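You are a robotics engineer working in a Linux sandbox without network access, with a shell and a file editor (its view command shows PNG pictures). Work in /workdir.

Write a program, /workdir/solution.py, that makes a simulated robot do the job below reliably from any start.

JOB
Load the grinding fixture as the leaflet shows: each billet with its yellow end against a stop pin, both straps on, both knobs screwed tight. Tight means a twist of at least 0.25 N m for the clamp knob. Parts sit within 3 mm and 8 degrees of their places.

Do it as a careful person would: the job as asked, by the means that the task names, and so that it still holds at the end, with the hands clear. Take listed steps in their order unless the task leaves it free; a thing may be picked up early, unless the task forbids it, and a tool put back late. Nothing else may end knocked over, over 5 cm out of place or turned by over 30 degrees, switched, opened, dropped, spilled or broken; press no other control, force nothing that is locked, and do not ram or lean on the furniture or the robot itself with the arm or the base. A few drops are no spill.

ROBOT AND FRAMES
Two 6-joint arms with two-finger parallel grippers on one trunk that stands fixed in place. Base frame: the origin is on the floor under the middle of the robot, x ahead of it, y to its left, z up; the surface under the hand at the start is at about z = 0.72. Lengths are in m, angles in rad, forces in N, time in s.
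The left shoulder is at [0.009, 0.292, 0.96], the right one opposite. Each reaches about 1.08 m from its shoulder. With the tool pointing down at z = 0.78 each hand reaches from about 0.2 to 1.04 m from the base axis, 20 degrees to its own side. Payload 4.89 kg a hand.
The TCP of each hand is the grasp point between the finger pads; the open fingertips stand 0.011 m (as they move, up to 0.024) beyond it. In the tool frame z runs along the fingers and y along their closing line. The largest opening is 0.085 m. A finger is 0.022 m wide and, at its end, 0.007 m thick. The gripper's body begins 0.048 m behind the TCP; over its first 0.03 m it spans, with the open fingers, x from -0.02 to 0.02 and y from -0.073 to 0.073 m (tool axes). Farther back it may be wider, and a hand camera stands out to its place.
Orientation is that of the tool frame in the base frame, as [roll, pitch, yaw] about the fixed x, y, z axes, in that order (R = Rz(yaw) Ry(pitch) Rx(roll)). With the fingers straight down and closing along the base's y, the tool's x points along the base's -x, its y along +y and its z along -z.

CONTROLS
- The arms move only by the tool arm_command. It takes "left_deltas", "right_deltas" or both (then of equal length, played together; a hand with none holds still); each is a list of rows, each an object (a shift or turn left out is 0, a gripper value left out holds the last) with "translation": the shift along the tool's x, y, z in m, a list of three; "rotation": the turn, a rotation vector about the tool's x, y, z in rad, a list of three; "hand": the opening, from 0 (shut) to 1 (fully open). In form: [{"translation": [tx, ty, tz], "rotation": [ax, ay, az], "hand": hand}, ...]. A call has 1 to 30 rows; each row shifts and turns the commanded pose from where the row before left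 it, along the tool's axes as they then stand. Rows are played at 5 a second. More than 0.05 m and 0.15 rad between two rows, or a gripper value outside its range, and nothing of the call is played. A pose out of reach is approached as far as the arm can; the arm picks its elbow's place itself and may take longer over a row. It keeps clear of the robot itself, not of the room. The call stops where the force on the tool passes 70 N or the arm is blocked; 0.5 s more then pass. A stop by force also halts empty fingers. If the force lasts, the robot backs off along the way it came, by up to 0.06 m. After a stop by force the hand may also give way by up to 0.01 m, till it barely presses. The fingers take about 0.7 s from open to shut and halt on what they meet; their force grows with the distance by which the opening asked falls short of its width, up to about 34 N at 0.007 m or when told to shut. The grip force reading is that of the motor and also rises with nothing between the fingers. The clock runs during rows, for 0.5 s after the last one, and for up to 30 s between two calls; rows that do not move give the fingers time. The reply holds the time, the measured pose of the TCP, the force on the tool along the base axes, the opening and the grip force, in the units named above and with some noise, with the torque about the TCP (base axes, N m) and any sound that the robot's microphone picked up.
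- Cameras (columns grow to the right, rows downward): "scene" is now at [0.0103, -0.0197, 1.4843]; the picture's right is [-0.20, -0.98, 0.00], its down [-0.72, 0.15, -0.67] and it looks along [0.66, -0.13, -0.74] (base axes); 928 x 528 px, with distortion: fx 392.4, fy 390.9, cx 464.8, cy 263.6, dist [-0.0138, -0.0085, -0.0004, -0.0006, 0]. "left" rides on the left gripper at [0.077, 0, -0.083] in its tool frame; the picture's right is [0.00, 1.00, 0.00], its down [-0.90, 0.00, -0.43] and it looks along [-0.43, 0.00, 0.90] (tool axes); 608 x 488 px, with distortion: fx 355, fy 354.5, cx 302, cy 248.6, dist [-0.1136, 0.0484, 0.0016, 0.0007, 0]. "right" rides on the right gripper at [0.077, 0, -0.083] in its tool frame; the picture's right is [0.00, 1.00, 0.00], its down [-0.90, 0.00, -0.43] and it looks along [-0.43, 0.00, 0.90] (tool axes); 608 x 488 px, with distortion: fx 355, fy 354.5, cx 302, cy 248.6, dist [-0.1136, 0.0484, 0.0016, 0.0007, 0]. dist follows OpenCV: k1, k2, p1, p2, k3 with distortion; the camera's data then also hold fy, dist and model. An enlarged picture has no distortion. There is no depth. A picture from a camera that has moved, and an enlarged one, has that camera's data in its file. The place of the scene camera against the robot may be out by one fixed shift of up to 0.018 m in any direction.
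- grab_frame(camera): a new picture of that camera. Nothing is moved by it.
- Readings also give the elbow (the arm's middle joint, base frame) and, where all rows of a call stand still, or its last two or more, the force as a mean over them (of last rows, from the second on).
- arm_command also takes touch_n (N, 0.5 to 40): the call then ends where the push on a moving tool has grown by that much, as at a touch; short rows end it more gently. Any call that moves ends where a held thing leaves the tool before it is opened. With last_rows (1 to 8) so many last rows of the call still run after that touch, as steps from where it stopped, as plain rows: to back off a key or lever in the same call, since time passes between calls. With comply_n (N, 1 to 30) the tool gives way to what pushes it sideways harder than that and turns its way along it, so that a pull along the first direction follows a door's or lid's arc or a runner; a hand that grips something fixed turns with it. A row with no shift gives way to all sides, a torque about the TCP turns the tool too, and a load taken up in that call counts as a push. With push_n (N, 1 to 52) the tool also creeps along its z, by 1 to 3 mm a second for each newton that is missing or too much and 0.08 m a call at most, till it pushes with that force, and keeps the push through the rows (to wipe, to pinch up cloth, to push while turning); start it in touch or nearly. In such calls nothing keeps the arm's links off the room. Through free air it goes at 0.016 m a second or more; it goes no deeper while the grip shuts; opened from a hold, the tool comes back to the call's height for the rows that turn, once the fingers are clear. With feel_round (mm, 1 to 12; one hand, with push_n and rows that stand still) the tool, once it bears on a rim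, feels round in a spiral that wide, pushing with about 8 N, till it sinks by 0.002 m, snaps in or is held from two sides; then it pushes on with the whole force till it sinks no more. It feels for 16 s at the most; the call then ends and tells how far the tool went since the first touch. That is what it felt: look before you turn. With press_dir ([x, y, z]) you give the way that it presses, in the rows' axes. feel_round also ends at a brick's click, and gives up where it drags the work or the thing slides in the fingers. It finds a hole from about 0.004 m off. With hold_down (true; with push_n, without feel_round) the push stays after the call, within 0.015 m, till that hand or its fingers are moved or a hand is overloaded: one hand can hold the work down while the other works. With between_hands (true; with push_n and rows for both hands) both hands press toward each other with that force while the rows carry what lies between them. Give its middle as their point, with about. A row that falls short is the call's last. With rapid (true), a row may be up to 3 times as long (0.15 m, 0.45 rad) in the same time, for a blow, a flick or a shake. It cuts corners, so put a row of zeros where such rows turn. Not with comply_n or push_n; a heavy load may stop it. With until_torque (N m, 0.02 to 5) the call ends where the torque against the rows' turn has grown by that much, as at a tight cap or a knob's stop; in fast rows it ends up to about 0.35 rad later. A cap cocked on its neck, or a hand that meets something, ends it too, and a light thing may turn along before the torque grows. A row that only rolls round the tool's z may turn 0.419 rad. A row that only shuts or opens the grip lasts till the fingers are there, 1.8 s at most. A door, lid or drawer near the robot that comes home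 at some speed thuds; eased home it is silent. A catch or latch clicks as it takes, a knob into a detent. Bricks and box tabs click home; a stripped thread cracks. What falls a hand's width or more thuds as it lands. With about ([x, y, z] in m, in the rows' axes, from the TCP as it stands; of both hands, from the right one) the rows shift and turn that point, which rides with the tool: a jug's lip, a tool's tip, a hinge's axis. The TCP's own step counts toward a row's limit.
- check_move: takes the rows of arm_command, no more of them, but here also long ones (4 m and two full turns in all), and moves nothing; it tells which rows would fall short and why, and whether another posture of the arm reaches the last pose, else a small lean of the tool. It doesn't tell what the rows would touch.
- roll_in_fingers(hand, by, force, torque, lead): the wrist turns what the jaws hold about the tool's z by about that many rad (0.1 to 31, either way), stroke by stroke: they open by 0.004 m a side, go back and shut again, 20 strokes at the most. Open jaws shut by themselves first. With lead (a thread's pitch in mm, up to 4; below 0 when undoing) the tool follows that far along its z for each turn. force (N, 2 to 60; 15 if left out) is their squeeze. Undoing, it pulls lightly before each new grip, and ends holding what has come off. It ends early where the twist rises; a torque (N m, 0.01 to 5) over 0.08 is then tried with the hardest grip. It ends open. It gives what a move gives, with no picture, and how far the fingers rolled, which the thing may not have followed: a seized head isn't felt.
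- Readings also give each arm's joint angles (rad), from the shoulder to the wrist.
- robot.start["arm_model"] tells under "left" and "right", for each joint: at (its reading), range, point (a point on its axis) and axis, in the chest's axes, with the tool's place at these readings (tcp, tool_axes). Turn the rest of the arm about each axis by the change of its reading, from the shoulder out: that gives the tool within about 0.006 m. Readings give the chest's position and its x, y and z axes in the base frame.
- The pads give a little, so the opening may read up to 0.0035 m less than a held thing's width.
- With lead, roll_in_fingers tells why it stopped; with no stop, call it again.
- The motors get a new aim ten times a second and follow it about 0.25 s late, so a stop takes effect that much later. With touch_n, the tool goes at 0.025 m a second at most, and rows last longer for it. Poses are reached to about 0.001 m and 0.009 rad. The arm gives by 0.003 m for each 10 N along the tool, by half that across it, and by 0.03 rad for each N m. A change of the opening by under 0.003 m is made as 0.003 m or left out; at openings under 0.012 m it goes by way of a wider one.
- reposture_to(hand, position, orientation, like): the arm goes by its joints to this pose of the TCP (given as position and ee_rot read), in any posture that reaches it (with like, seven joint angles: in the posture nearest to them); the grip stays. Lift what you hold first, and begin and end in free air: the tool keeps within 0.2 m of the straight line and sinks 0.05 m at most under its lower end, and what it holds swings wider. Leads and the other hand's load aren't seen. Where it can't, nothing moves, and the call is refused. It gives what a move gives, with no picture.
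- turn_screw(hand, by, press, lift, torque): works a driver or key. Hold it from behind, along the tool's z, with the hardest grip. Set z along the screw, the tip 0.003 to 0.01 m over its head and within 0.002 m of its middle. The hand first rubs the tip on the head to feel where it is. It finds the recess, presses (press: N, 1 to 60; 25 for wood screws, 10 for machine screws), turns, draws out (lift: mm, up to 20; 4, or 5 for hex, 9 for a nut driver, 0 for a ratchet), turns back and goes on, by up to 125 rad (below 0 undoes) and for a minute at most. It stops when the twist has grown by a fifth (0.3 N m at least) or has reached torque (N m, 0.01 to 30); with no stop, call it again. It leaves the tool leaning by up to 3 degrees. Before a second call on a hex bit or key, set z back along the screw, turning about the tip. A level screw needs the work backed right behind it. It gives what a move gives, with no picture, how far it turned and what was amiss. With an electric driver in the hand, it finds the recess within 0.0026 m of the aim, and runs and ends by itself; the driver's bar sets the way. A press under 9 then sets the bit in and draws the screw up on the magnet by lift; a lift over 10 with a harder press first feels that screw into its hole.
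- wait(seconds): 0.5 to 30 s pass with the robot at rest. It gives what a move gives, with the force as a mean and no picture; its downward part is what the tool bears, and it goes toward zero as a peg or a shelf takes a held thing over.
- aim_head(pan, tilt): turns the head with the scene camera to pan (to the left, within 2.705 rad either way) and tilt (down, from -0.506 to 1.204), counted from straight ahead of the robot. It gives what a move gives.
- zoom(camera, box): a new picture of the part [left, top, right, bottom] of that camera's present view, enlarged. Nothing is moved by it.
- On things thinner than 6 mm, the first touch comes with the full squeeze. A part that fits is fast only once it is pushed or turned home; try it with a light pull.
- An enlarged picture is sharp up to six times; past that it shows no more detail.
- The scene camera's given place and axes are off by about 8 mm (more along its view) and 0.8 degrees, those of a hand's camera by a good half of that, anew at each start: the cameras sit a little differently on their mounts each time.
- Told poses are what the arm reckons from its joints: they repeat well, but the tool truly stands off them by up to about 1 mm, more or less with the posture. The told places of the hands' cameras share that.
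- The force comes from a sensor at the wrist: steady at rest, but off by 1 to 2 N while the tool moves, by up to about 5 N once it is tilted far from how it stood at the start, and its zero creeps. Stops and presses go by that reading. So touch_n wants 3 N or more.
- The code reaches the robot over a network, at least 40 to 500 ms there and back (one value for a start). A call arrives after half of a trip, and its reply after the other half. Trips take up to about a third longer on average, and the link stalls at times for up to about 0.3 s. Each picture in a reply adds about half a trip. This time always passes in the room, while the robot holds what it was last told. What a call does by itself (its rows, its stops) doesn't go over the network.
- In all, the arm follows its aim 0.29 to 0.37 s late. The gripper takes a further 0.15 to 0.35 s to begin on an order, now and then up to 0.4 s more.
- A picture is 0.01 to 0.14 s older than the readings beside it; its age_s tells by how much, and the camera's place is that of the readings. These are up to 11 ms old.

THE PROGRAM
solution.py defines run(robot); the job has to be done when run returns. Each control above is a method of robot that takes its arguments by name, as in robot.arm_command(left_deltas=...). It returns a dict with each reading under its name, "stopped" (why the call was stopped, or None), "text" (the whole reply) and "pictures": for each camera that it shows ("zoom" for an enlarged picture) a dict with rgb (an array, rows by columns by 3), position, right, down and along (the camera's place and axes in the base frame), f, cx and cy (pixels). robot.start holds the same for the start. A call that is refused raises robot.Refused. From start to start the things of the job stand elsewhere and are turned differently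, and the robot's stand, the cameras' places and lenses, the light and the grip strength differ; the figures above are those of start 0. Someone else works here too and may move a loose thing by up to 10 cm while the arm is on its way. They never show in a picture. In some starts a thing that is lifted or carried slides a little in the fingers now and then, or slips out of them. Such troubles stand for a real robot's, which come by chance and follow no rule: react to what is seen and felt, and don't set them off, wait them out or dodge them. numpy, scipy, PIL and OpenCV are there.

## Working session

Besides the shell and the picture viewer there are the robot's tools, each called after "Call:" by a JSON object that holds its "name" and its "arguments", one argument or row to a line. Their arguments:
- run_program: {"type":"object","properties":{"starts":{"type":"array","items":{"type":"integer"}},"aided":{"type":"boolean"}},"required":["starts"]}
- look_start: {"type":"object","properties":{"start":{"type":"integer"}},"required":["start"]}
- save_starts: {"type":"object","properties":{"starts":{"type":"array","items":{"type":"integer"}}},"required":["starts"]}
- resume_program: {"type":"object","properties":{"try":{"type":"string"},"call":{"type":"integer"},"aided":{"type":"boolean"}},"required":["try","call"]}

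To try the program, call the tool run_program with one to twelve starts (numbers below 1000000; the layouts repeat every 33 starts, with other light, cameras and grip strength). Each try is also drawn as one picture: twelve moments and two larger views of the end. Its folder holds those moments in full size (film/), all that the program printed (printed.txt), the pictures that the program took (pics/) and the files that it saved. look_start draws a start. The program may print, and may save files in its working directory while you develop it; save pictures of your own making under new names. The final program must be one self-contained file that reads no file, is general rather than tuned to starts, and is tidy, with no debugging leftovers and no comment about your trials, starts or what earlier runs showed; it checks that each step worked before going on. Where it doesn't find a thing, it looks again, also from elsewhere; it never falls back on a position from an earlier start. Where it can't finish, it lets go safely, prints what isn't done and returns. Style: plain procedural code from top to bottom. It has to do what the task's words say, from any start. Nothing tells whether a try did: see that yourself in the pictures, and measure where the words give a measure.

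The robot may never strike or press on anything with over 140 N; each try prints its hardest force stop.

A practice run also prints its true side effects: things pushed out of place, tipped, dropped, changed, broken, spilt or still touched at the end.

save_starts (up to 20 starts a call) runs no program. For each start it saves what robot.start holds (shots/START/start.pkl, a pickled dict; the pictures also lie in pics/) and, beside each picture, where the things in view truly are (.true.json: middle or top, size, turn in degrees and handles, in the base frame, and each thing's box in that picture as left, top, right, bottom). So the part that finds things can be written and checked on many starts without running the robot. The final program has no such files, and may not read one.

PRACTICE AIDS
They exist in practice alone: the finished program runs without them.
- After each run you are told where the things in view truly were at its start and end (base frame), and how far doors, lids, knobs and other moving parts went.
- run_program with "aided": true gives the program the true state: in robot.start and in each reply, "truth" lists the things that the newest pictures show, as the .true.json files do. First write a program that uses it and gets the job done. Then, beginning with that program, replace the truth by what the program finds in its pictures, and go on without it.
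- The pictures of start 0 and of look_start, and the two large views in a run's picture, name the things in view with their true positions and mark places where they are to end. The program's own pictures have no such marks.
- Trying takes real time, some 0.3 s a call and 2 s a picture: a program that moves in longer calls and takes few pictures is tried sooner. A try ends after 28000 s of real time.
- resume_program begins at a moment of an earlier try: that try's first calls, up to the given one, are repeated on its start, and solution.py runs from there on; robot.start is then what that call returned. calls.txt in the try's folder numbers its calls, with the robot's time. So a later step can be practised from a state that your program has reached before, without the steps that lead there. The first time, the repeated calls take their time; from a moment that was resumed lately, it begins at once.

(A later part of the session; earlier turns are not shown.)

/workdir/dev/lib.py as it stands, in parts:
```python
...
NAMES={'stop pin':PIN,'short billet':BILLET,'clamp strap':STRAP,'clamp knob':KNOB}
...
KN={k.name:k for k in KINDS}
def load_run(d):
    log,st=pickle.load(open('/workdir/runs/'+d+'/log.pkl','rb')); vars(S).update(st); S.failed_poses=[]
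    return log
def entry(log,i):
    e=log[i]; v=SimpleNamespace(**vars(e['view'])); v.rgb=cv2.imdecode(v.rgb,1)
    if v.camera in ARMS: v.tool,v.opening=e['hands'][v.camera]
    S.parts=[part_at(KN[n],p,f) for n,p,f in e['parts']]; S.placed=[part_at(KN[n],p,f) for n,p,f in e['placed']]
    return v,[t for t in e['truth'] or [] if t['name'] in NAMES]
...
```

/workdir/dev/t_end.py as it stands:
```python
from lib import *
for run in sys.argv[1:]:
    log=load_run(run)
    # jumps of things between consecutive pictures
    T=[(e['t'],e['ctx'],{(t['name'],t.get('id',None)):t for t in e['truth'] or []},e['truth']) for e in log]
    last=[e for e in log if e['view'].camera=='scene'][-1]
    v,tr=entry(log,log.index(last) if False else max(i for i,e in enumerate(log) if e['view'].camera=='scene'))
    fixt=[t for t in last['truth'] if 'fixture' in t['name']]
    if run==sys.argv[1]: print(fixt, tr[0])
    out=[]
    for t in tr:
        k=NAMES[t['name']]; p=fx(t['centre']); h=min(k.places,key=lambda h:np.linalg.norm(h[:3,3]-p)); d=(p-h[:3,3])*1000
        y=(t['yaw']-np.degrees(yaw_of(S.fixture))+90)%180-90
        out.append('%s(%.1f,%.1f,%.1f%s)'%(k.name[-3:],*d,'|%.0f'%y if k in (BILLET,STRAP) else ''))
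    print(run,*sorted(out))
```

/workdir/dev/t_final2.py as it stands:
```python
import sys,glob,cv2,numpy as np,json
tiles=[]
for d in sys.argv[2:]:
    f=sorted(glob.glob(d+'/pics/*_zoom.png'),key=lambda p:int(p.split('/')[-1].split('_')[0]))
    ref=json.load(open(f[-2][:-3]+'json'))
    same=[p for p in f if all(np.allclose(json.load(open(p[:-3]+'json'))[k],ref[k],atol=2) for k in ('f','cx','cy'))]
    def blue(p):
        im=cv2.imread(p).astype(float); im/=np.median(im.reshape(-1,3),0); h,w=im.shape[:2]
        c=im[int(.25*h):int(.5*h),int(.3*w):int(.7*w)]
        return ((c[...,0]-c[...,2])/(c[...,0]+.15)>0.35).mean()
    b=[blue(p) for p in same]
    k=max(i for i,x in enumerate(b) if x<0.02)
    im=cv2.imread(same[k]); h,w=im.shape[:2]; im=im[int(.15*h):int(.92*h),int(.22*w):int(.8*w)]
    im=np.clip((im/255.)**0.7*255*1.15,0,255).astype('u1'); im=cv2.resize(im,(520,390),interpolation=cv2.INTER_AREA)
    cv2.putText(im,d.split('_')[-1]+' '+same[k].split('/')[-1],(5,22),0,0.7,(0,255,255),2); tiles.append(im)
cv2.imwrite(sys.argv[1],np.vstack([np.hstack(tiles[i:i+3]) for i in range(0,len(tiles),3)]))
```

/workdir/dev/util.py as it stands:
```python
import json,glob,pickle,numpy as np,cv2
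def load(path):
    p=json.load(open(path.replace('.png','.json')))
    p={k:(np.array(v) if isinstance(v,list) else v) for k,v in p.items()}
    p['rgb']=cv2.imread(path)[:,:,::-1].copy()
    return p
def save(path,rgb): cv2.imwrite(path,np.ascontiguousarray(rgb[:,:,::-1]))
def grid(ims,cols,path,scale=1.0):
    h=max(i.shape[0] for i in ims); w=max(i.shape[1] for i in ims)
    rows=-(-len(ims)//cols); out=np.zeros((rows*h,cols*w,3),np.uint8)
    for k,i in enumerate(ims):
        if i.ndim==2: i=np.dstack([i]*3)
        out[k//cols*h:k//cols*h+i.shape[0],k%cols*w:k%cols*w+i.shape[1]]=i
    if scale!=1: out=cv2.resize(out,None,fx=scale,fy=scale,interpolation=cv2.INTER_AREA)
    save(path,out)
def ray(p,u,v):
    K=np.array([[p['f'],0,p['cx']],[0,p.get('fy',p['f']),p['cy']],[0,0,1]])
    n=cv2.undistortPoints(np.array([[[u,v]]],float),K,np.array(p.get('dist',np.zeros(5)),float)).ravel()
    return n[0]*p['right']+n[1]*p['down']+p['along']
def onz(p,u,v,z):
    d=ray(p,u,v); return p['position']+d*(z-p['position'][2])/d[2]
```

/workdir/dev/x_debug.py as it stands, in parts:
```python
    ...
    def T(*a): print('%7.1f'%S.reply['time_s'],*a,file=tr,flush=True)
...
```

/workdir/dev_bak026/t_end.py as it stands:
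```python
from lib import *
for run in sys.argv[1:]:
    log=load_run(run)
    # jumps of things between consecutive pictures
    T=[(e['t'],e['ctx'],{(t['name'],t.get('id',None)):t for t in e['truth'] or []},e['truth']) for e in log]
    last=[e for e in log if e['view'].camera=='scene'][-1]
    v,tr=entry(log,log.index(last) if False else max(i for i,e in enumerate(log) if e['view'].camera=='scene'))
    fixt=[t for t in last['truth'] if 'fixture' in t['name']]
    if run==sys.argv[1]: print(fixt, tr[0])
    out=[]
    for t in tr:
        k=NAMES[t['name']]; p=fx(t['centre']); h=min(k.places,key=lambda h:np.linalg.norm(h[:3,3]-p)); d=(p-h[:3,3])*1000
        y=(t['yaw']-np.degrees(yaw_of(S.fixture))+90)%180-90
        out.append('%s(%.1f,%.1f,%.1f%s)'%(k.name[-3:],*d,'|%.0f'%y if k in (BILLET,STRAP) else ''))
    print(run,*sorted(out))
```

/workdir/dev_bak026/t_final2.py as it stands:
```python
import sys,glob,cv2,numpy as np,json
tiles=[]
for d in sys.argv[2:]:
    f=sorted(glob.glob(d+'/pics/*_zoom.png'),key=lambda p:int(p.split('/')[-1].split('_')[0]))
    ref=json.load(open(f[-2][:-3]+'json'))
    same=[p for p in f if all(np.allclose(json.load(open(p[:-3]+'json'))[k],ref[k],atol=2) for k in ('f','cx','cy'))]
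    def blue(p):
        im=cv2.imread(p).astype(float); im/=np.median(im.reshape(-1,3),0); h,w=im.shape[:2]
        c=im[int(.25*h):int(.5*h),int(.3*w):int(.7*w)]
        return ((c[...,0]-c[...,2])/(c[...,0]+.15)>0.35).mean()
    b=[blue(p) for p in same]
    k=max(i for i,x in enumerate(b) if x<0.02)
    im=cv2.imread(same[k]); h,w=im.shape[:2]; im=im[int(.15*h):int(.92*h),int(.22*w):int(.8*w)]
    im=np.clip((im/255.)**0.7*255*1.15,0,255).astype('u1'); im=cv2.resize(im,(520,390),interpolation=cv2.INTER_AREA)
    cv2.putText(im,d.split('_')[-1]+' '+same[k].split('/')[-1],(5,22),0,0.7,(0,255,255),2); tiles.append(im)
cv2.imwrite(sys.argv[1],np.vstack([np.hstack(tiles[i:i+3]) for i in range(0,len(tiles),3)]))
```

Call:
{"name": "run_program", "arguments": {
  "starts": [65,98,52,2033,45,62,48,49,42,47,54,56],
  "aided": true
}}

```text
start 65: the program ran to its end; ended at 1123 s after 316 calls; force stops 0; side effects: none; picture: runs/029_start65/film.png
truly, at the start (base frame, m): stop pin middle [0.77, -0.182, 0.745], turned -135.0 degrees; short billet middle [0.856, 0.295, 0.736], turned -140.0 degrees; stop pin middle [0.739, -0.213, 0.745], turned -135.0 degrees; short billet middle [0.905, 0.189, 0.736], turned -113.0 degrees; stop pin middle [0.708, -0.244, 0.745], turned -135.0 degrees; short billet middle [1.038, 0.317, 0.736], turned 71.0 degrees; stop pin middle [0.634, -0.224, 0.741], turned -132.0 degrees; short billet middle [1.035, 0.029, 0.736], turned -112.0 degrees; clamp strap middle [0.631, -0.09, 0.73], turned -146.0 degrees; clamp strap middle [0.677, -0.143, 0.73], turned -133.0 degrees; clamp knob middle [0.627, 0.014, 0.733], turned -26.0 degrees; clamp knob middle [0.56, -0.224, 0.733], turned 111.0 degrees
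truly, at the end (base frame, m): stop pin middle [0.892, 0.018, 0.747], turned -125.0 degrees; short billet middle [0.864, 0.048, 0.756], turned -135.0 degrees; stop pin middle [0.799, -0.075, 0.747], turned -84.0 degrees; short billet middle [0.77, -0.046, 0.756], turned -135.0 degrees; short billet middle [0.815, -0.001, 0.756], turned -135.0 degrees; short billet middle [0.909, 0.093, 0.756], turned -135.0 degrees; clamp strap middle [0.796, -0.026, 0.777], turned -135.0 degrees; clamp strap middle [0.889, 0.067, 0.777], turned -135.0 degrees; clamp knob middle [0.89, 0.066, 0.8], turned -51.0 degrees; clamp knob middle [0.796, -0.027, 0.8], turned 84.0 degrees
Trying again: the stop pin has slid in the fingers
Trying again: the strap isn't in the fingers
The fixture is loaded and both knobs are tight.
end sim 1122 real 1486 calls 316

start 98: the program ran to its end; ended at 985 s after 276 calls; force stops 0; side effects: none; picture: runs/029_start98/film.png
truly, at the start (base frame, m): stop pin middle [0.77, -0.181, 0.745], turned -135.0 degrees; short billet middle [0.856, 0.295, 0.736], turned -140.0 degrees; stop pin middle [0.739, -0.213, 0.745], turned -135.0 degrees; short billet middle [0.905, 0.19, 0.736], turned -112.0 degrees; stop pin middle [0.708, -0.244, 0.745], turned -135.0 degrees; short billet middle [1.038, 0.317, 0.736], turned 71.0 degrees; stop pin middle [0.634, -0.224, 0.741], turned -132.0 degrees; short billet middle [1.035, 0.029, 0.736], turned -112.0 degrees; clamp strap middle [0.631, -0.09, 0.73], turned -146.0 degrees; clamp strap middle [0.677, -0.142, 0.73], turned -133.0 degrees; clamp knob middle [0.627, 0.015, 0.733], turned -26.0 degrees; clamp knob middle [0.56, -0.224, 0.733], turned 111.0 degrees
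truly, at the end (base frame, m): stop pin middle [0.937, 0.064, 0.747], turned -84.0 degrees; short billet middle [0.77, -0.046, 0.756], turned -135.0 degrees; stop pin middle [0.892, 0.018, 0.747], turned -108.0 degrees; short billet middle [0.863, 0.048, 0.756], turned -135.0 degrees; short billet middle [0.909, 0.093, 0.756], turned -135.0 degrees; stop pin middle [0.799, -0.075, 0.747], turned -84.0 degrees; short billet middle [0.816, 0.0, 0.756], turned -135.0 degrees; clamp strap middle [0.798, -0.027, 0.777], turned -136.0 degrees; clamp strap middle [0.888, 0.067, 0.777], turned -135.0 degrees; clamp knob middle [0.89, 0.067, 0.8], turned -58.0 degrees; clamp knob middle [0.796, -0.027, 0.8], turned 84.0 degrees
The fixture is loaded and both knobs are tight.
end sim 984 real 1357 calls 276

start 52: the program ran to its end; ended at 956 s after 274 calls; force stops 0; side effects: none; picture: runs/029_start52/film.png
truly, at the start (base frame, m): stop pin middle [0.77, -0.111, 0.745], turned -135.0 degrees; short billet middle [0.955, 0.437, 0.736], turned -110.0 degrees; stop pin middle [0.739, -0.142, 0.745], turned -135.0 degrees; short billet middle [0.903, 0.333, 0.736], turned -122.0 degrees; stop pin middle [0.708, -0.173, 0.745], turned -135.0 degrees; short billet middle [1.103, 0.251, 0.736], turned 22.0 degrees; stop pin middle [0.622, -0.11, 0.741], turned -28.0 degrees; short billet middle [1.036, 0.077, 0.736], turned -143.0 degrees; clamp strap middle [0.617, -0.028, 0.73], turned -112.0 degrees; clamp strap middle [0.702, -0.094, 0.73], turned -145.0 degrees; clamp knob middle [0.621, 0.125, 0.733], turned 141.0 degrees; clamp knob middle [0.536, 0.026, 0.733], turned 65.0 degrees
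truly, at the end (base frame, m): stop pin middle [0.799, -0.004, 0.747], turned -109.0 degrees; short billet middle [0.815, 0.07, 0.756], turned -135.0 degrees; short billet middle [0.77, 0.025, 0.756], turned -135.0 degrees; short billet middle [0.864, 0.118, 0.756], turned -135.0 degrees; stop pin middle [0.893, 0.089, 0.747], turned 45.0 degrees; short billet middle [0.909, 0.164, 0.756], turned -135.0 degrees; clamp strap middle [0.889, 0.138, 0.777], turned 45.0 degrees; clamp strap middle [0.796, 0.044, 0.777], turned -135.0 degrees; clamp knob middle [0.89, 0.137, 0.8], turned 108.0 degrees; clamp knob middle [0.796, 0.044, 0.8], turned 48.0 degrees
The fixture is loaded and both knobs are tight.
end sim 955 real 1331 calls 274

start 2033: the program ran to its end; ended at 1105 s after 326 calls; force stops 0; side effects: none; picture: runs/029_start2033/film.png
truly, at the start (base frame, m): stop pin middle [0.699, -0.252, 0.745], turned -135.0 degrees; short billet middle [0.919, 0.276, 0.736], turned 170.0 degrees; stop pin middle [0.668, -0.283, 0.745], turned -135.0 degrees; short billet middle [0.771, 0.129, 0.736], turned -142.0 degrees; stop pin middle [0.637, -0.314, 0.745], turned -135.0 degrees; short billet middle [1.058, 0.145, 0.736], turned 82.0 degrees; stop pin middle [0.606, -0.346, 0.745], turned -135.0 degrees; short billet middle [0.994, -0.008, 0.736], turned -91.0 degrees; clamp strap middle [0.536, -0.205, 0.73], turned -124.0 degrees; clamp strap middle [0.573, -0.241, 0.73], turned -133.0 degrees; clamp knob middle [0.599, -0.114, 0.733], turned -112.0 degrees; clamp knob middle [0.443, -0.136, 0.733], turned -159.0 degrees; leaflet middle [0.86, -0.316, 0.853], turned -131.0 degrees
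truly, at the end (base frame, m): stop pin middle [0.728, -0.146, 0.747], turned -85.0 degrees; short billet middle [0.699, -0.117, 0.756], turned -135.0 degrees; stop pin middle [0.822, -0.052, 0.747], turned -84.0 degrees; short billet middle [0.745, -0.071, 0.756], turned -135.0 degrees; short billet middle [0.838, 0.022, 0.756], turned -135.0 degrees; short billet middle [0.793, -0.023, 0.756], turned -135.0 degrees; clamp strap middle [0.726, -0.097, 0.777], turned -135.0 degrees; clamp strap middle [0.818, -0.005, 0.777], turned -135.0 degrees; clamp knob middle [0.819, -0.004, 0.8], turned -127.0 degrees; clamp knob middle [0.726, -0.097, 0.8], turned 158.0 degrees
Trying again: the billet isn't in the fingers
Trying again: the billet has slid in the fingers
Trying again: the billet isn't in the fingers
The fixture is loaded and both knobs are tight.
end sim 1104 real 1537 calls 326

start 45: the program ran to its end; ended at 978 s after 267 calls; force stops 0; side effects: none; picture: runs/029_start45/film.png
truly, at the start (base frame, m): stop pin middle [0.873, -0.084, 0.745], turned -90.0 degrees; short billet middle [0.628, 0.446, 0.736], turned -120.0 degrees; stop pin middle [0.873, -0.128, 0.745], turned -90.0 degrees; short billet middle [0.633, 0.255, 0.736], turned -73.0 degrees; stop pin middle [0.873, -0.172, 0.745], turned -90.0 degrees; short billet middle [0.729, 0.402, 0.736], turned 80.0 degrees; stop pin middle [0.873, -0.216, 0.745], turned -90.0 degrees; short billet middle [0.928, 0.298, 0.736], turned -93.0 degrees; clamp strap middle [0.663, -0.088, 0.73], turned 86.0 degrees; clamp strap middle [0.717, -0.105, 0.73], turned -102.0 degrees; clamp knob middle [0.654, 0.005, 0.733], turned -169.0 degrees; clamp knob middle [0.671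, -0.28, 0.733], turned -144.0 degrees
truly, at the end (base frame, m): stop pin middle [0.818, 0.012, 0.747], turned -13.0 degrees; short billet middle [0.777, 0.012, 0.756], turned -90.0 degrees; stop pin middle [0.818, 0.076, 0.747], turned -13.0 degrees; short billet middle [0.777, 0.208, 0.756], turned -90.0 degrees; short billet middle [0.777, 0.076, 0.756], turned -90.0 degrees; stop pin middle [0.818, 0.144, 0.747], turned -13.0 degrees; short billet middle [0.777, 0.144, 0.756], turned -90.0 degrees; clamp strap middle [0.783, 0.044, 0.777], turned 90.0 degrees; clamp strap middle [0.782, 0.175, 0.777], turned -90.0 degrees; clamp knob middle [0.782, 0.044, 0.8], turned 155.0 degrees; clamp knob middle [0.782, 0.176, 0.8], turned -160.0 degrees; finger nut middle [0.658, 0.655, 0.727], turned -90.0 degrees
The fixture is loaded and both knobs are tight.
end sim 978 real 1371 calls 267

start 62: the program ran to its end; ended at 1236 s after 359 calls; force stops 0; side effects: none; picture: runs/029_start62/film.png
truly, at the start (base frame, m): stop pin middle [0.873, -0.084, 0.745], turned -90.0 degrees; short billet middle [0.654, 0.418, 0.736], turned -84.0 degrees; stop pin middle [0.873, -0.128, 0.745], turned -90.0 degrees; short billet middle [0.684, 0.342, 0.736], turned -133.0 degrees; stop pin middle [0.873, -0.172, 0.745], turned -90.0 degrees; short billet middle [0.763, 0.433, 0.736], turned 105.0 degrees; stop pin middle [0.873, -0.216, 0.745], turned -90.0 degrees; short billet middle [0.789, 0.34, 0.736], turned -119.0 degrees; clamp strap middle [0.674, -0.084, 0.73], turned -86.0 degrees; clamp strap middle [0.762, -0.065, 0.73], turned 172.0 degrees; clamp knob middle [0.629, 0.007, 0.733], turned 106.0 degrees; clamp knob middle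 [0.692, -0.266, 0.733], turned -6.0 degrees
truly, at the end (base frame, m): stop pin middle [0.818, 0.012, 0.747], turned -13.0 degrees; short billet middle [0.777, 0.077, 0.756], turned -90.0 degrees; stop pin middle [0.818, 0.076, 0.747], turned -42.0 degrees; short billet middle [0.777, 0.208, 0.756], turned -90.0 degrees; stop pin middle [0.818, 0.208, 0.747], turned -74.0 degrees; short billet middle [0.777, 0.144, 0.756], turned -90.0 degrees; stop pin middle [0.818, 0.144, 0.747], turned -13.0 degrees; short billet middle [0.777, 0.012, 0.756], turned -90.0 degrees; clamp strap middle [0.783, 0.045, 0.777], turned -90.0 degrees; clamp strap middle [0.783, 0.177, 0.777], turned 90.0 degrees; clamp knob middle [0.782, 0.176, 0.8], turned -156.0 degrees; clamp knob middle [0.782, 0.044, 0.8], turned -21.0 degrees; finger nut middle [0.658, 0.655, 0.727], turned -90.0 degrees
Trying again: the billet didn't go into its place
Trying again: the left hand didn't get where it should (stopped in row 14 (left hand): the held thing left the tool; the commanded pose is now the measured one)
The fixture is loaded and both knobs are tight.
end sim 1235 real 1664 calls 359

start 48: the program ran to its end; ended at 1075 s after 275 calls; force stops 0; side effects: none; picture: runs/029_start48/film.png
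truly, at the start (base frame, m): stop pin middle [0.629, -0.111, 0.745], turned -135.0 degrees; short billet middle [0.888, 0.36, 0.736], turned -115.0 degrees; stop pin middle [0.598, -0.142, 0.745], turned -135.0 degrees; short billet middle [0.847, 0.19, 0.736], turned -137.0 degrees; stop pin middle [0.566, -0.173, 0.745], turned -135.0 degrees; short billet middle [1.036, 0.167, 0.736], turned 24.0 degrees; stop pin middle [0.535, -0.204, 0.745], turned -135.0 degrees; short billet middle [0.939, 0.113, 0.736], turned -141.0 degrees; clamp strap middle [0.492, 0.014, 0.73], turned -114.0 degrees; clamp strap middle [0.483, -0.109, 0.73], turned -140.0 degrees; clamp knob middle [0.513, 0.125, 0.733], turned -167.0 degrees; clamp knob middle [0.378, -0.053, 0.733], turned -101.0 degrees
truly, at the end (base frame, m): stop pin middle [0.703, 0.041, 0.747], turned -108.0 degrees; short billet middle [0.674, 0.07, 0.756], turned -135.0 degrees; stop pin middle [0.751, 0.089, 0.747], turned -109.0 degrees; short billet middle [0.629, 0.025, 0.756], turned -135.0 degrees; stop pin middle [0.658, -0.004, 0.747], turned -108.0 degrees; short billet middle [0.722, 0.118, 0.756], turned -135.0 degrees; short billet middle [0.767, 0.163, 0.756], turned 46.0 degrees; clamp strap middle [0.748, 0.137, 0.777], turned -135.0 degrees; clamp strap middle [0.655, 0.043, 0.777], turned -135.0 degrees; clamp knob middle [0.748, 0.137, 0.8], turned 140.0 degrees; clamp knob middle [0.655, 0.044, 0.8], turned -146.0 degrees
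Trying again: the left hand didn't get where it should (stopped in row 30 (left hand): the held thing left the tool; the commanded pose is now the measured one)
The fixture is loaded and both knobs are tight.
end sim 1073 real 1459 calls 275

start 49: the program ran to its end; ended at 944 s after 259 calls; force stops 0; side effects: none; picture: runs/029_start49/film.png
truly, at the start (base frame, m): stop pin middle [0.873, -0.084, 0.745], turned -90.0 degrees; short billet middle [0.612, 0.41, 0.736], turned -52.0 degrees; stop pin middle [0.873, -0.128, 0.745], turned -90.0 degrees; short billet middle [0.695, 0.277, 0.736], turned -56.0 degrees; stop pin middle [0.873, -0.172, 0.745], turned -90.0 degrees; short billet middle [0.83, 0.461, 0.736], turned 56.0 degrees; stop pin middle [0.746, -0.245, 0.741], turned -84.0 degrees; short billet middle [0.882, 0.3, 0.736], turned -121.0 degrees; clamp strap middle [0.697, -0.167, 0.73], turned -80.0 degrees; clamp strap middle [0.79, -0.132, 0.73], turned -85.0 degrees; clamp knob middle [0.627, 0.087, 0.733], turned -98.0 degrees; clamp knob middle [0.621, -0.21, 0.733], turned -74.0 degrees
truly, at the end (base frame, m): stop pin middle [0.818, 0.012, 0.747], turned -13.0 degrees; short billet middle [0.777, 0.076, 0.756], turned -90.0 degrees; stop pin middle [0.818, 0.144, 0.747], turned -31.0 degrees; short billet middle [0.777, 0.208, 0.756], turned -90.0 degrees; stop pin middle [0.818, 0.208, 0.747], turned -74.0 degrees; short billet middle [0.777, 0.144, 0.756], turned -90.0 degrees; stop pin middle [0.818, 0.076, 0.747], turned 13.0 degrees; short billet middle [0.777, 0.011, 0.756], turned -90.0 degrees; clamp strap middle [0.782, 0.044, 0.777], turned -90.0 degrees; clamp strap middle [0.782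, 0.175, 0.777], turned -90.0 degrees; clamp knob middle [0.782, 0.176, 0.8], turned -111.0 degrees; clamp knob middle [0.782, 0.044, 0.8], turned -94.0 degrees; finger nut middle [0.658, 0.655, 0.727], turned -90.0 degrees
Trying again: the left hand didn't get where it should (stopped in row 7 (left hand): the held thing left the tool; the commanded pose is now the measured one)
The fixture is loaded and both knobs are tight.
end sim 943 real 1328 calls 259

start 42: the program ran to its end; ended at 966 s after 248 calls; force stops 0; side effects: none; picture: runs/029_start42/film.png
truly, at the start (base frame, m): stop pin middle [0.873, -0.084, 0.745], turned -90.0 degrees; short billet middle [0.688, 0.474, 0.736], turned -74.0 degrees; stop pin middle [0.873, -0.128, 0.745], turned -90.0 degrees; short billet middle [0.639, 0.211, 0.736], turned -125.0 degrees; stop pin middle [0.873, -0.172, 0.745], turned -90.0 degrees; short billet middle [0.81, 0.424, 0.736], turned 93.0 degrees; stop pin middle [0.873, -0.216, 0.745], turned -90.0 degrees; short billet middle [0.912, 0.264, 0.736], turned 154.0 degrees; clamp strap middle [0.712, -0.017, 0.73], turned -71.0 degrees; clamp strap middle [0.748, -0.175, 0.73], turned -89.0 degrees; clamp knob middle [0.627, -0.055, 0.733], turned 30.0 degrees; clamp knob middle [0.588, -0.145, 0.733], turned -60.0 degrees
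truly, at the end (base frame, m): stop pin middle [0.818, 0.012, 0.747], turned -13.0 degrees; short billet middle [0.777, 0.208, 0.756], turned -90.0 degrees; stop pin middle [0.818, 0.076, 0.747], turned -13.0 degrees; short billet middle [0.777, 0.144, 0.756], turned -90.0 degrees; stop pin middle [0.818, 0.208, 0.747], turned -39.0 degrees; short billet middle [0.777, 0.012, 0.756], turned -90.0 degrees; stop pin middle [0.818, 0.144, 0.747], turned -13.0 degrees; short billet middle [0.777, 0.076, 0.756], turned -90.0 degrees; clamp strap middle [0.783, 0.176, 0.777], turned 90.0 degrees; clamp strap middle [0.782, 0.045, 0.777], turned -90.0 degrees; clamp knob middle [0.782, 0.044, 0.8], turned 9.0 degrees; clamp knob middle [0.782, 0.176, 0.8], turned -81.0 degrees; finger nut middle [0.658, 0.655, 0.727], turned -90.0 degrees
The fixture is loaded and both knobs are tight.
end sim 965 real 1296 calls 248

start 47: the program ran to its end; ended at 972 s after 244 calls; force stops 0; side effects: none; picture: runs/029_start47/film.png
truly, at the start (base frame, m): stop pin middle [0.699, -0.181, 0.745], turned -135.0 degrees; short billet middle [0.907, 0.286, 0.736], turned -135.0 degrees; stop pin middle [0.659, -0.184, 0.741], turned -158.0 degrees; short billet middle [0.728, 0.18, 0.736], turned 88.0 degrees; stop pin middle [0.637, -0.244, 0.745], turned -135.0 degrees; short billet middle [0.859, 0.194, 0.736], turned 25.0 degrees; stop pin middle [0.606, -0.275, 0.745], turned -135.0 degrees; short billet middle [0.971, 0.139, 0.736], turned -106.0 degrees; clamp strap middle [0.548, -0.037, 0.73], turned 3.0 degrees; clamp strap middle [0.594, -0.117, 0.73], turned -159.0 degrees; clamp knob middle [0.666, 0.094, 0.733], turned -176.0 degrees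; clamp knob middle [0.469, -0.191, 0.733], turned -173.0 degrees
truly, at the end (base frame, m): short billet middle [0.7, -0.045, 0.756], turned -135.0 degrees; stop pin middle [0.729, -0.074, 0.747], turned -128.0 degrees; short billet middle [0.838, 0.093, 0.756], turned -135.0 degrees; short billet middle [0.793, 0.048, 0.756], turned -135.0 degrees; stop pin middle [0.822, 0.019, 0.747], turned -84.0 degrees; short billet middle [0.745, 0.0, 0.756], turned -135.0 degrees; clamp strap middle [0.819, 0.067, 0.777], turned 45.0 degrees; clamp strap middle [0.726, -0.027, 0.777], turned -135.0 degrees; clamp knob middle [0.819, 0.067, 0.8], turned 141.0 degrees; clamp knob middle [0.725, -0.027, 0.8], turned 169.0 degrees
The fixture is loaded and both knobs are tight.
end sim 970 real 1330 calls 244

start 54: the program ran to its end; ended at 970 s after 247 calls; force stops 0; side effects: none; picture: runs/029_start54/film.png
truly, at the start (base frame, m): stop pin middle [0.664, -0.217, 0.745], turned -135.0 degrees; short billet middle [0.835, 0.334, 0.736], turned -154.0 degrees; stop pin middle [0.633, -0.248, 0.745], turned -135.0 degrees; short billet middle [0.755, 0.122, 0.736], turned -133.0 degrees; stop pin middle [0.602, -0.279, 0.745], turned -135.0 degrees; short billet middle [0.895, 0.266, 0.736], turned -31.0 degrees; stop pin middle [0.571, -0.31, 0.745], turned -135.0 degrees; short billet middle [0.923, -0.031, 0.736], turned -123.0 degrees; clamp strap middle [0.572, -0.078, 0.73], turned -138.0 degrees; clamp strap middle [0.488, -0.17, 0.73], turned -119.0 degrees; clamp knob middle [0.487, -0.006, 0.733], turned 165.0 degrees; clamp knob middle [0.432, -0.122, 0.733], turned -159.0 degrees
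truly, at the end (base frame, m): stop pin middle [0.693, -0.11, 0.747], turned -86.0 degrees; short billet middle [0.757, 0.012, 0.756], turned -135.0 degrees; stop pin middle [0.738, -0.065, 0.747], turned -88.0 degrees; short billet middle [0.664, -0.081, 0.756], turned -135.0 degrees; short billet middle [0.71, -0.036, 0.756], turned -135.0 degrees; stop pin middle [0.786, -0.017, 0.747], turned -84.0 degrees; short billet middle [0.803, 0.058, 0.756], turned -135.0 degrees; clamp strap middle [0.784, 0.032, 0.777], turned -135.0 degrees; clamp strap middle [0.691, -0.062, 0.777], turned -135.0 degrees; clamp knob middle [0.69, -0.062, 0.8], turned 108.0 degrees; clamp knob middle [0.783, 0.031, 0.8], turned 176.0 degrees
The fixture is loaded and both knobs are tight.
end sim 968 real 1337 calls 247

start 56: the program ran to its end; ended at 1115 s after 309 calls; force stops 0; side effects: none; picture: runs/029_start56/film.png
truly, at the start (base frame, m): stop pin middle [0.699, -0.111, 0.745], turned -135.0 degrees; short billet middle [0.931, 0.381, 0.736], turned -62.0 degrees; stop pin middle [0.662, -0.11, 0.741], turned 70.0 degrees; short billet middle [0.809, 0.25, 0.736], turned -168.0 degrees; stop pin middle [0.637, -0.173, 0.745], turned -135.0 degrees; short billet middle [1.044, 0.289, 0.736], turned 48.0 degrees; stop pin middle [0.606, -0.204, 0.745], turned -135.0 degrees; short billet middle [0.962, 0.257, 0.736], turned -102.0 degrees; clamp strap middle [0.573, -0.015, 0.73], turned -118.0 degrees; clamp strap middle [0.59, -0.108, 0.73], turned -116.0 degrees; clamp knob middle [0.525, 0.043, 0.733], turned -60.0 degrees; clamp knob middle [0.415, -0.097, 0.733], turned 69.0 degrees; leaflet middle [0.939, -0.11, 0.853], turned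 -139.0 degrees
truly, at the end (base frame, m): stop pin middle [0.773, 0.041, 0.747], turned -107.0 degrees; short billet middle [0.699, 0.025, 0.756], turned -135.0 degrees; stop pin middle [0.729, -0.004, 0.747], turned 97.0 degrees; short billet middle [0.744, 0.07, 0.756], turned -135.0 degrees; stop pin middle [0.822, 0.09, 0.747], turned -119.0 degrees; short billet middle [0.838, 0.164, 0.756], turned -135.0 degrees; short billet middle [0.792, 0.118, 0.756], turned -135.0 degrees; clamp strap middle [0.726, 0.044, 0.777], turned -135.0 degrees; clamp strap middle [0.819, 0.137, 0.777], turned 45.0 degrees; clamp knob middle [0.819, 0.138, 0.8], turned -69.0 degrees; clamp knob middle [0.725, 0.044, 0.8], turned 36.0 degrees
Trying again: the left hand didn't get where it should (stopped in row 30 (left hand): the held thing left the tool; the commanded pose is now the measured one)
Trying again: the left hand didn't get where it should (stopped in row 7 (left hand): the held thing left the tool; the commanded pose is now the measured one)
The fixture is loaded and both knobs are tight.
end sim 1114 real 1516 calls 309
```

```bash
cd /workdir && python dev/t_final2.py dev/fin_c.png runs/029_start48 runs/029_start65 runs/029_start98; cd dev; python - <<'EOF'
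from lib import *
log=load_run('029_start48')
v,tr=entry(log,max(i for i,e in enumerate(log) if e['view'].camera=='scene'))
print([t for t in tr if t['name']=='short billet'])
EOF
python t_end.py $(cd ../runs; ls -d 029_*) | tail -12 | cut -c1-330; grep -n -B34 "PRINT Trying again: the billet didn" ../runs/029_start62/trace.txt | grep -v "^[0-9]*-  *\(None\|[0-9]\) " | cut -c1-200
```

```text
[{'name': 'short billet', 'centre': [0.674, 0.07, 0.756], 'size': [0.033, 0.07, 0.033], 'yaw': -135.0, 'tilt': 0, 'foot_top_z': [0.74, 0.773]}, {'name': 'short billet', 'centre': [0.629, 0.025, 0.756], 'size': [0.033, 0.07, 0.033], 'yaw': -135.0, 'tilt': 0, 'foot_top_z': [0.74, 0.773]}, {'name': 'short billet', 'centre': [0.722, 0.118, 0.756], 'size': [0.033, 0.07, 0.033], 'yaw': -135.0, 'tilt': 0, 'foot_top_z': [0.74, 0.773]}, {'name': 'short billet', 'centre': [0.767, 0.163, 0.756], 'size': [0.033, 0.07, 0.033], 'yaw': 46.0, 'tilt': 90, 'foot_top_z': [0.74, 0.773]}]
029_start2033 let(0.3,0.1,-0.3|0) let(0.5,-0.2,-0.3|0) let(0.8,-0.5,-0.3|0) let(1.4,0.4,-0.3|0) nob(0.1,-0.2,-8.8) nob(0.6,-0.8,-8.8) pin(0.2,0.1,0.2) pin(0.3,-0.2,0.2) pin(0.6,-0.5,0.2) pin(1.2,0.4,0.2) rap(0.1,-0.2,0.2|0) rap(2.0,-0.8,0.2|0)
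029_start42 let(1.5,1.1,-0.1|-0) let(1.5,1.1,-0.1|-0) let(1.5,1.1,-0.1|-0) let(1.5,1.2,-0.1|-0) nob(1.5,0.7,-8.6) nob(1.5,0.8,-8.6) pin(1.5,1.1,0.4) pin(1.5,1.1,0.4) pin(1.5,1.1,0.4) pin(1.5,1.2,0.4) rap(0.5,0.7,0.4|-0) rap(1.5,1.8,0.4|-0)
029_start45 let(-1.0,0.5,0.7|0) let(-1.0,0.7,0.7|0) let(-1.0,0.8,0.7|0) let(-1.0,1.0,0.7|0) nob(-1.0,0.2,-7.8) nob(-1.0,0.5,-7.8) pin(-1.1,0.5,1.2) pin(-1.1,0.7,1.2) pin(-1.1,0.8,1.2) pin(-1.1,1.0,1.2) rap(-0.0,0.2,1.2|0) rap(-1.0,1.5,1.2|0)
029_start47 let(-0.4,-0.5,-0.5|-0) let(-0.8,-0.5,-0.5|-0) let(-0.9,-0.6,-0.5|-0) let(-1.3,-0.6,-0.5|-0) nob(-0.6,-1.0,-9.0) nob(0.3,-1.0,-9.0) pin(-0.4,-0.5,0.0) pin(-0.8,-0.5,0.0) pin(-0.9,-0.6,0.0) pin(-1.2,-0.6,0.0) rap(-0.4,-0.3,0.0|-0) rap(-0.6,-1.0,0.0|-0)
029_start48 let(0.6,0.4,-0.1|-0) let(0.9,0.5,-0.1|-0) let(1.1,0.5,-0.1|-0) let(1.4,0.5,-0.1|1) nob(0.8,0.0,-8.6) nob(1.2,0.1,-8.6) pin(0.6,0.5,0.4) pin(1.0,0.5,0.4) pin(1.1,0.5,0.4) pin(1.4,0.5,0.4) rap(1.2,0.1,0.4|-0) rap(1.5,0.7,0.4|-0)
029_start49 let(0.2,-0.2,1.3|-0) let(0.2,0.1,1.3|-0) let(0.2,0.4,1.3|-0) let(1.2,-0.5,1.3|-0) nob(0.3,-0.2,-7.2) nob(0.3,-0.8,-7.2) pin(0.4,-0.2,1.8) pin(0.4,-0.5,1.8) pin(0.4,0.1,1.8) pin(0.4,0.4,1.8) rap(0.3,-0.8,1.8|-0) rap(1.3,-0.2,1.8|-0)
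029_start52 let(-0.3,-1.0,-0.5|-0) let(-0.5,0.3,-0.5|-0) let(-0.8,-0.2,-0.5|-0) let(0.1,-0.7,-0.5|-0) nob(-0.1,-1.3,-9.0) nob(-0.3,-0.1,-9.0) pin(-0.1,-1.0,0.0) pin(-0.3,0.3,0.0) pin(0.3,-0.7,0.0) pin(0.7,-0.2,0.0) rap(-0.1,-1.3,0.0|-0) rap(-0.3,-1.5,0.0|-0)
029_start54 let(0.8,-0.5,-0.5|0) let(1.0,0.4,-0.5|0) let(1.4,-0.2,-0.5|0) let(1.9,-0.4,-0.5|0) nob(1.6,-0.7,-9.0) nob(2.0,-0.9,-9.0) pin(1.3,-0.2,-0.0) pin(1.7,-0.3,-0.0) pin(1.8,-0.4,-0.0) pin(2.2,-0.5,-0.0) rap(0.6,-0.9,-0.0|0) rap(0.9,0.0,-0.0|0)
029_start56 let(-0.2,-1.0,-0.5|-0) let(-0.7,-0.8,-0.5|-0) let(0.2,-1.0,-0.5|-0) let(0.3,-0.9,-0.5|-0) nob(-0.9,-1.3,-9.0) nob(0.0,-1.5,-9.0) pin(-0.7,-0.8,0.0) pin(-0.8,-0.3,0.0) pin(-1.0,-0.9,0.0) pin(0.3,-1.0,0.0) rap(-0.2,-0.6,0.0|-0) rap(-0.7,-0.8,0.0|-0)
029_start62 let(1.1,0.7,-0.4|-0) let(2.1,0.4,-0.4|-0) let(2.1,1.1,-0.4|-0) let(2.1,1.5,-0.4|-0) nob(2.1,0.1,-8.9) nob(2.1,0.9,-8.9) pin(2.3,0.4,0.1) pin(2.3,0.7,0.1) pin(2.3,1.1,0.1) pin(2.3,1.5,0.1) rap(1.1,1.1,0.1|-0) rap(1.1,1.9,0.1|-0)
029_start65 let(-0.3,1.4,0.6|-0) let(-0.7,1.3,0.6|-0) let(-1.3,1.8,0.6|-0) let(-1.6,1.6,0.6|-0) nob(-0.5,0.9,-7.9) nob(-0.7,2.0,-7.9) pin(-0.1,1.6,1.1) pin(-0.2,1.4,1.1) pin(-0.6,1.3,1.1) pin(-1.2,1.8,1.1) rap(-0.7,0.5,1.1|-0) rap(-1.2,0.2,1.1|-0)
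029_start98 let(-1.1,1.2,0.5|-0) let(-1.3,0.6,0.5|-0) let(-1.7,1.4,0.5|-0) let(-2.1,1.3,0.5|-0) nob(-0.9,0.8,-8.0) nob(-1.8,0.9,-8.0) pin(-0.6,1.4,1.0) pin(-0.7,1.3,1.0) pin(-0.9,0.7,1.0) pin(-1.0,1.2,1.0) rap(-0.4,-0.5,1.0|-0) rap(-2.3,2.2,1.0|-1)
261-  439.3   #175 arm_ r 1  [-0.1713, -0.1812, 0.0358] F [-0.4, -0.6, 0.6] w 0.0332  
262-  441.6   #176 arm_ r 14  [-0.0334, -0.1013, 0.0773] F [0.7, -0.5, -7.0] w 0.0328  
263-  445.7   #177 zoom[52] right measure_hold
264-  445.7   hold False billet [-0.0335, -0.0848, 0.058] z1.00 sh 0.00 fill 0.00 err [9.5, 0.1, 13.9] yaw -90.0/-90 tilt 0/0 sh 0.10 vs hold [0.0, 0.0, 0.0] 0.0 deg
265-  445.7   #178 arm_ r 19 {'touch_n': 7.0} [-0.0336, -0.026, 0.0769] F [0.3, -0.5, -6.0] w 0.0328  
266-  451.8   #179 arm_ r 1  [-0.0332, -0.0258, 0.0694] F [0.2, -1.9, -2.3] w 0.0328  
267-  452.7   #180 arm_ r 5 {'touch_n': 4.0} [-0.0332, -0.026, 0.0694] F [1.5, -0.4, -4.9] w 0.0328 stopped in row 2 (right hand): the force on the tool changed by as much as was asked; the commanded 
268-  453.9   #181 arm_ r 3 {'push_n': 9} [-0.0316, -0.0256, 0.0695] F [0.9, 1.0, -3.8] w 0.0328 stopped in row 3 (right hand): it sank and bears again, or is held from two sides; the commanded pose i
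269-  462.2   lower False [0.0024, -0.0037, 0.0137]
270-  462.2   #182 arm_ r 1  [-0.0315, -0.0259, 0.0775] F [0.3, -0.2, -6.5] w 0.0328  
271-  463.1   #183 zoom[53] right measure_hold
272-  463.1   hold False billet [-0.0317, -0.0095, 0.0581] z1.00 sh 0.00 fill 0.00 err [9.8, 0.7, 13.1] yaw -90.0/-90 tilt 1/1 sh 0.12 vs hold [0.0, 0.0, 0.0] 0.0 deg
273-  463.1   #184 arm_ r 1 {'touch_n': 7.0} [-0.0339, -0.0258, 0.078] F [0.6, -0.7, -6.1] w 0.0328  
274-  465.6   #185 arm_ r 1  [-0.0335, -0.0255, 0.0695] F [0.7, -2.1, -3.7] w 0.0328  
275-  466.5   #186 arm_ r 5 {'touch_n': 4.0} [-0.0334, -0.0256, 0.0695] F [0.5, -0.8, -4.9] w 0.0328 stopped in row 3 (right hand): the force on the tool changed by as much as was asked; the commanded
276-  467.8   #187 arm_ r 3 {'push_n': 9} [-0.0315, -0.0256, 0.0696] F [1.5, 0.4, -4.1] w 0.0328 stopped in row 3 (right hand): it sank and bears again, or is held from two sides; the commanded pose i
277-  473.8   lower False [0.0025, -0.0037, 0.0138]
278-  473.8   #188 arm_ r 1  [-0.0315, -0.0255, 0.0775] F [0.6, -1.1, -6.7] w 0.0328  
279-  474.8   #189 zoom[54] right measure_hold
280-  474.8   hold False billet [-0.0319, -0.0089, 0.0583] z1.00 sh 0.00 fill 0.00 err [10.4, 0.9, 13.2] yaw -89.0/-89 tilt 1/1 sh 0.36 vs hold [0.0, 0.0, 0.0] 0.0 deg
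281-  474.8   #190 arm_ r 1 {'touch_n': 7.0} [-0.0341, -0.026, 0.0777] F [0.3, -0.9, -5.6] w 0.0328  
282-  477.4   #191 arm_ r 1  [-0.0335, -0.0255, 0.0693] F [-0.2, -3.5, -4.3] w 0.0328  
283-  478.6   #192 arm_ r 5 {'touch_n': 4.0} [-0.0333, -0.0256, 0.0693] F [1.1, -1.1, -5.0] w 0.0328 stopped in row 3 (right hand): the force on the tool changed by as much as was asked; the commanded
284-  479.9   #193 arm_ r 3 {'push_n': 9} [-0.0313, -0.0255, 0.0694] F [1.3, 0.5, -4.5] w 0.0328 stopped in row 3 (right hand): it sank and bears again, or is held from two sides; the commanded pose i
285-  485.9   lower False [0.0027, -0.0036, 0.0136]
286-  485.9   #194 arm_ r 1  [-0.0315, -0.0256, 0.0775] F [0.3, -1.0, -6.0] w 0.0328  
287-  486.9 TROUBLE in put_in_place the billet didn't go into its place
288-  486.9   #195 arm_ r 14  [0.0086, -0.1138, 0.0559] F [0.4, -1.1, -5.9] w 0.0328  
289-  490.9   #196 zoom[55] right measure_hold
290-  490.9   hold True billet [0.0013, -0.1011, 0.0317] z0.90 sh 0.00 fill 0.00 err [6.4, 5.2, 8.6] yaw -60.0/-60 tilt 0/26 sh 0.15 vs hold [0.0017, 0.0, 0.0049] 26.2 deg
291-  490.9   #197 arm_ r 4  [0.0122, -0.1207, 0.0567] F [-1.0, -2.2, 3.4] w 0.0328  
292-  494.0   #198 arm_ r 11 {'touch_n': 4.0} [0.0121, -0.1204, 0.0564] F [1.5, 0.1, -4.3] w 0.0328 stopped in row 2 (right hand): the force on the tool changed by as much as was asked; the commanded 
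293-  495.2   #199 arm_ r 1  [0.0121, -0.1204, 0.0564] F [0.5, -0.8, -0.6] w 0.0448  
294-  496.6   #200 arm_ r 4  [0.0217, -0.1378, 0.0966] F [0.0, -0.6, -0.6] w 0.0448  
295:  498.1 PRINT Trying again: the billet didn't go into its place
```

View /workdir/dev/fin_c.png

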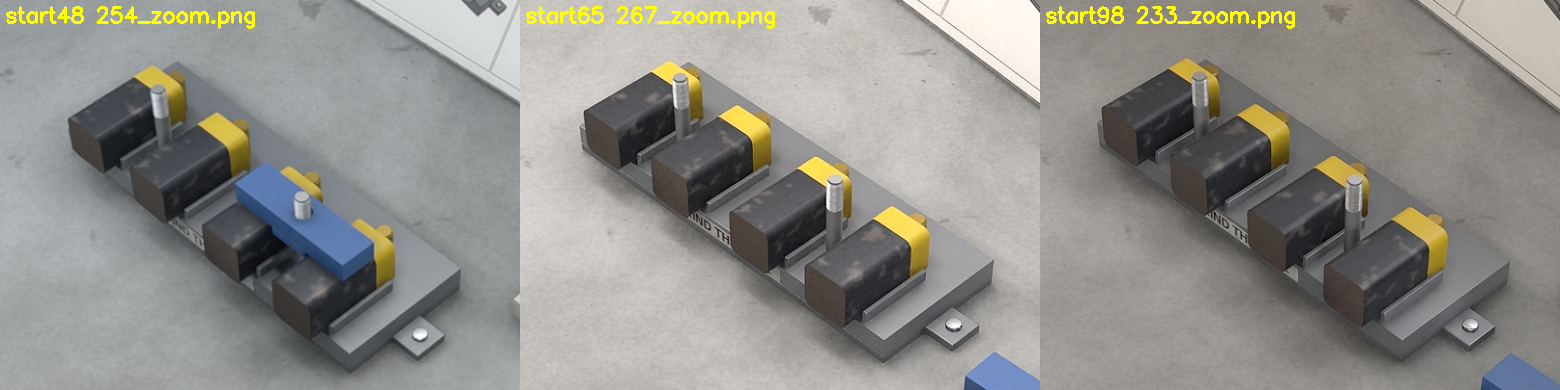

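```bash
cd /workdir/dev && cat > t_slides.py <<'EOF'
from lib import *
data=[]
for d in sorted(glob.glob('/workdir/runs/02[349]_*')):
    log=load_run(d.split('/')[-1]); st=dict(vars(S))
    for i,e in enumerate(log):
        if e['ctx']=='measure_hold':
            name,hold,pose,w=e['extra']; k=KN[name]
            tool,op=e['hands'][e['view'].camera]; exp=tool@hold
            tr=[t for t in e['truth'] or [] if NAMES.get(t['name']) is k]
            if not tr: continue
            t=min(tr,key=lambda t:np.linalg.norm(t['centre']-exp[:3,3]))
            dv=tool[:3,:3].T@(t['centre']-exp[:3,3])
            data.append((d.split('/')[-1],i,name,dv,t['tilt'],np.degrees(np.arccos(min(1,abs(exp[2,2])))),hold,w))
pickle.dump(data,open('/tmp/holds.pkl','wb'))
print(len(data))
for r,i,n,dv,t,te,h,w in data:
    if np.linalg.norm(dv)>0.005: print(r,i,n,(dv*1000).round(0),'tilt',t,round(te),'part in tool',(h[:3,3]*1000).round(0),w)
EOF
time python t_slides.py
```

```text
518
023_start17 44 billet [-4. -5. 23.] tilt 4 0 part in tool [-11.   0.  27.] 0.033
023_start19 53 billet [-5.  0.  5.] tilt 0 0 part in tool [-8. -0. 29.] 0.033
023_start41 74 knob [-4.  0.  4.] tilt 0 0 part in tool [ 3. -0. 21.] 0.041
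023_start41 75 knob [-4.  0.  4.] tilt 0 0 part in tool [ 3. -0. 21.] 0.041
024_start33 18 stop pin [14. -1. 11.] tilt 10 0 part in tool [ 0. -0. 27.] 0.012
024_start33 19 stop pin [25.  0.  2.] tilt 57 0 part in tool [ 0. -0. 27.] 0.012
024_start33 20 stop pin [14. -1.  1.] tilt 11 0 part in tool [12.  1. 29.] 0.012
024_start33 60 billet [ 2. -1. 14.] tilt 1 0 part in tool [-16.  -0.  19.] 0.033
024_start33 65 billet [ 4. -1. 14.] tilt 0 0 part in tool [-16.  -0.  19.] 0.033
024_start35 55 billet [-5. -1.  7.] tilt 1 0 part in tool [-8. -0. 29.] 0.033
024_start39 23 stop pin [-0. -0. -8.] tilt 11 0 part in tool [-1.  0. 35.] 0.012
024_start39 28 stop pin [-0. -0. -9.] tilt 13 0 part in tool [-2.  0. 35.] 0.012
024_start46 22 stop pin [ 1. -0. 12.] tilt 4 0 part in tool [-0. -0. 27.] 0.012
024_start46 31 stop pin [-0.  0. 12.] tilt 2 0 part in tool [ 0. -0. 27.] 0.012
024_start50 75 knob [-0.  1.  6.] tilt 0 0 part in tool [ 0. -0. 24.] 0.041
029_start2033 41 billet [-2.  0. 15.] tilt 0 0 part in tool [-16.  -0.  19.] 0.033
029_start52 52 billet [-6.  1. 11.] tilt 4 1 part in tool [-8. -0. 29.] 0.033
029_start62 52 billet [ 9. -0. 14.] tilt 0 0 part in tool [-16.  -0.  19.] 0.033
029_start62 53 billet [10. -1. 13.] tilt 1 1 part in tool [-16.  -0.  19.] 0.033
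029_start62 54 billet [10. -1. 13.] tilt 1 1 part in tool [-16.  -0.  19.] 0.033
029_start62 55 billet [10. -1. 14.] tilt 0 0 part in tool [-16.  -0.  19.] 0.033
029_start65 23 stop pin [  1.  -1. -10.] tilt 14 0 part in tool [-2.  1. 35.] 0.012
real	0m3.847s
user	0m1.011s
sys	0m0.969s
```

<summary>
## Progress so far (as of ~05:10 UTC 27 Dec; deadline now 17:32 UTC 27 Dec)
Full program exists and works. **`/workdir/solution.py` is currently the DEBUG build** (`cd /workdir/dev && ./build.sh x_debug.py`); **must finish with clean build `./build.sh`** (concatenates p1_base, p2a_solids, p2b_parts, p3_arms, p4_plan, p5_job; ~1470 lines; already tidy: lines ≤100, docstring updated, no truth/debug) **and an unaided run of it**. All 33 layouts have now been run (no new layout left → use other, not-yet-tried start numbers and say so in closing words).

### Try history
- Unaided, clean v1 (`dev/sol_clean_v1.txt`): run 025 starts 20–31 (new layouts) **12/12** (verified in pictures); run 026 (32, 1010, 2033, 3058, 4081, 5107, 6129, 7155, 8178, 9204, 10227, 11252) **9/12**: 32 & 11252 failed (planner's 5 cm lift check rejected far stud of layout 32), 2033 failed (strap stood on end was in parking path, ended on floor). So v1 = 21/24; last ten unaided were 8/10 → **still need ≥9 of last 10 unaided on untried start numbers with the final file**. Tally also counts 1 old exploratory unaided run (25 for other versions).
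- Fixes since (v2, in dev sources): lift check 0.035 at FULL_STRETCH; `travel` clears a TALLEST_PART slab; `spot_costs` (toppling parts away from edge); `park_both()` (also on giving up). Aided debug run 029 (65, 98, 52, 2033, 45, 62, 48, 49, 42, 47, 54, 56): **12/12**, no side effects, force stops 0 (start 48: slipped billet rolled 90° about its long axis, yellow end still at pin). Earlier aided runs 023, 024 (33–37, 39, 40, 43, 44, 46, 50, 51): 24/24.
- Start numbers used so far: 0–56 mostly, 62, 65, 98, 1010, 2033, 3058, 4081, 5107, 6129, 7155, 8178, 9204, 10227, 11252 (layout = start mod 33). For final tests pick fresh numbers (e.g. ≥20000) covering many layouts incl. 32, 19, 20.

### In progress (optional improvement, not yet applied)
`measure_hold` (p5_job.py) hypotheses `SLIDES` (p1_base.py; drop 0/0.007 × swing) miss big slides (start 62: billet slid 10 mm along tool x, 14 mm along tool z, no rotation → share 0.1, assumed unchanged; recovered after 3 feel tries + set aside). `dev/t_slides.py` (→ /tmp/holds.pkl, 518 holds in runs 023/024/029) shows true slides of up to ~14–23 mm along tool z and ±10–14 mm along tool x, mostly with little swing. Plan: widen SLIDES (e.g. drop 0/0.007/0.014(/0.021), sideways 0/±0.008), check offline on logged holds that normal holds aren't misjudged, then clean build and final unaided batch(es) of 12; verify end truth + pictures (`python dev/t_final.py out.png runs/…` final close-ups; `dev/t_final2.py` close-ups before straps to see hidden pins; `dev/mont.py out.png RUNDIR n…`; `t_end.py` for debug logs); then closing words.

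```bash
cd /workdir/dev && ls && cat build.sh && wc -l p*.py && grep -n "SLIDES" -n p*.py
```

```text
a.png
b.png
build.sh
ed.py
ex1.py
ex2.py
ex3.py
ex4.py
ex5.py
ex6.py
ex7.py
ex8.py
ex_lib.py
fin_a.png
fin_b.png
fin_c.png
fix.pkl
geo.py
lib.py
mont.py
o1.txt
o2.txt
o_plan.txt
p1_base.py
p2a_solids.py
p2b_parts.py
p3_arms.py
p4_plan.py
p5_job.py
routes.png
sol_clean_v1.txt
t_a.py
t_b.py
t_close.py
t_drop.py
t_end.py
t_final.py
t_final2.py
t_find.py
t_fix.py
t_fx.py
t_hand.py
t_hold.py
t_knob.py
t_knobhold.py
t_moves.py
t_over.py
t_parts.py
t_place.py
t_place_pics.py
t_plan.py
t_rack.py
t_rest.py
t_route.py
t_slides.py
util.py
x_collect.py
x_debug.py
x_over.py
#!/bin/sh
cd /workdir/dev; cat p[0-9]*.py $1 > /workdir/solution.py; python -m pyflakes /workdir/solution.py 2>/dev/null; python -c "import ast;ast.parse(open('/workdir/solution.py').read())"; wc -l /workdir/solution.py
  293 p1_base.py
   51 p2a_solids.py
  390 p2b_parts.py
  281 p3_arms.py
  127 p4_plan.py
  328 p5_job.py
 1470 total
p1_base.py:50:SLIDES = [(drop, swing) for swing in (0, -0.25, 0.25, -0.5, 0.5, -0.75, 0.75)
p5_job.py:86:    for drop, swing in SLIDES:
```

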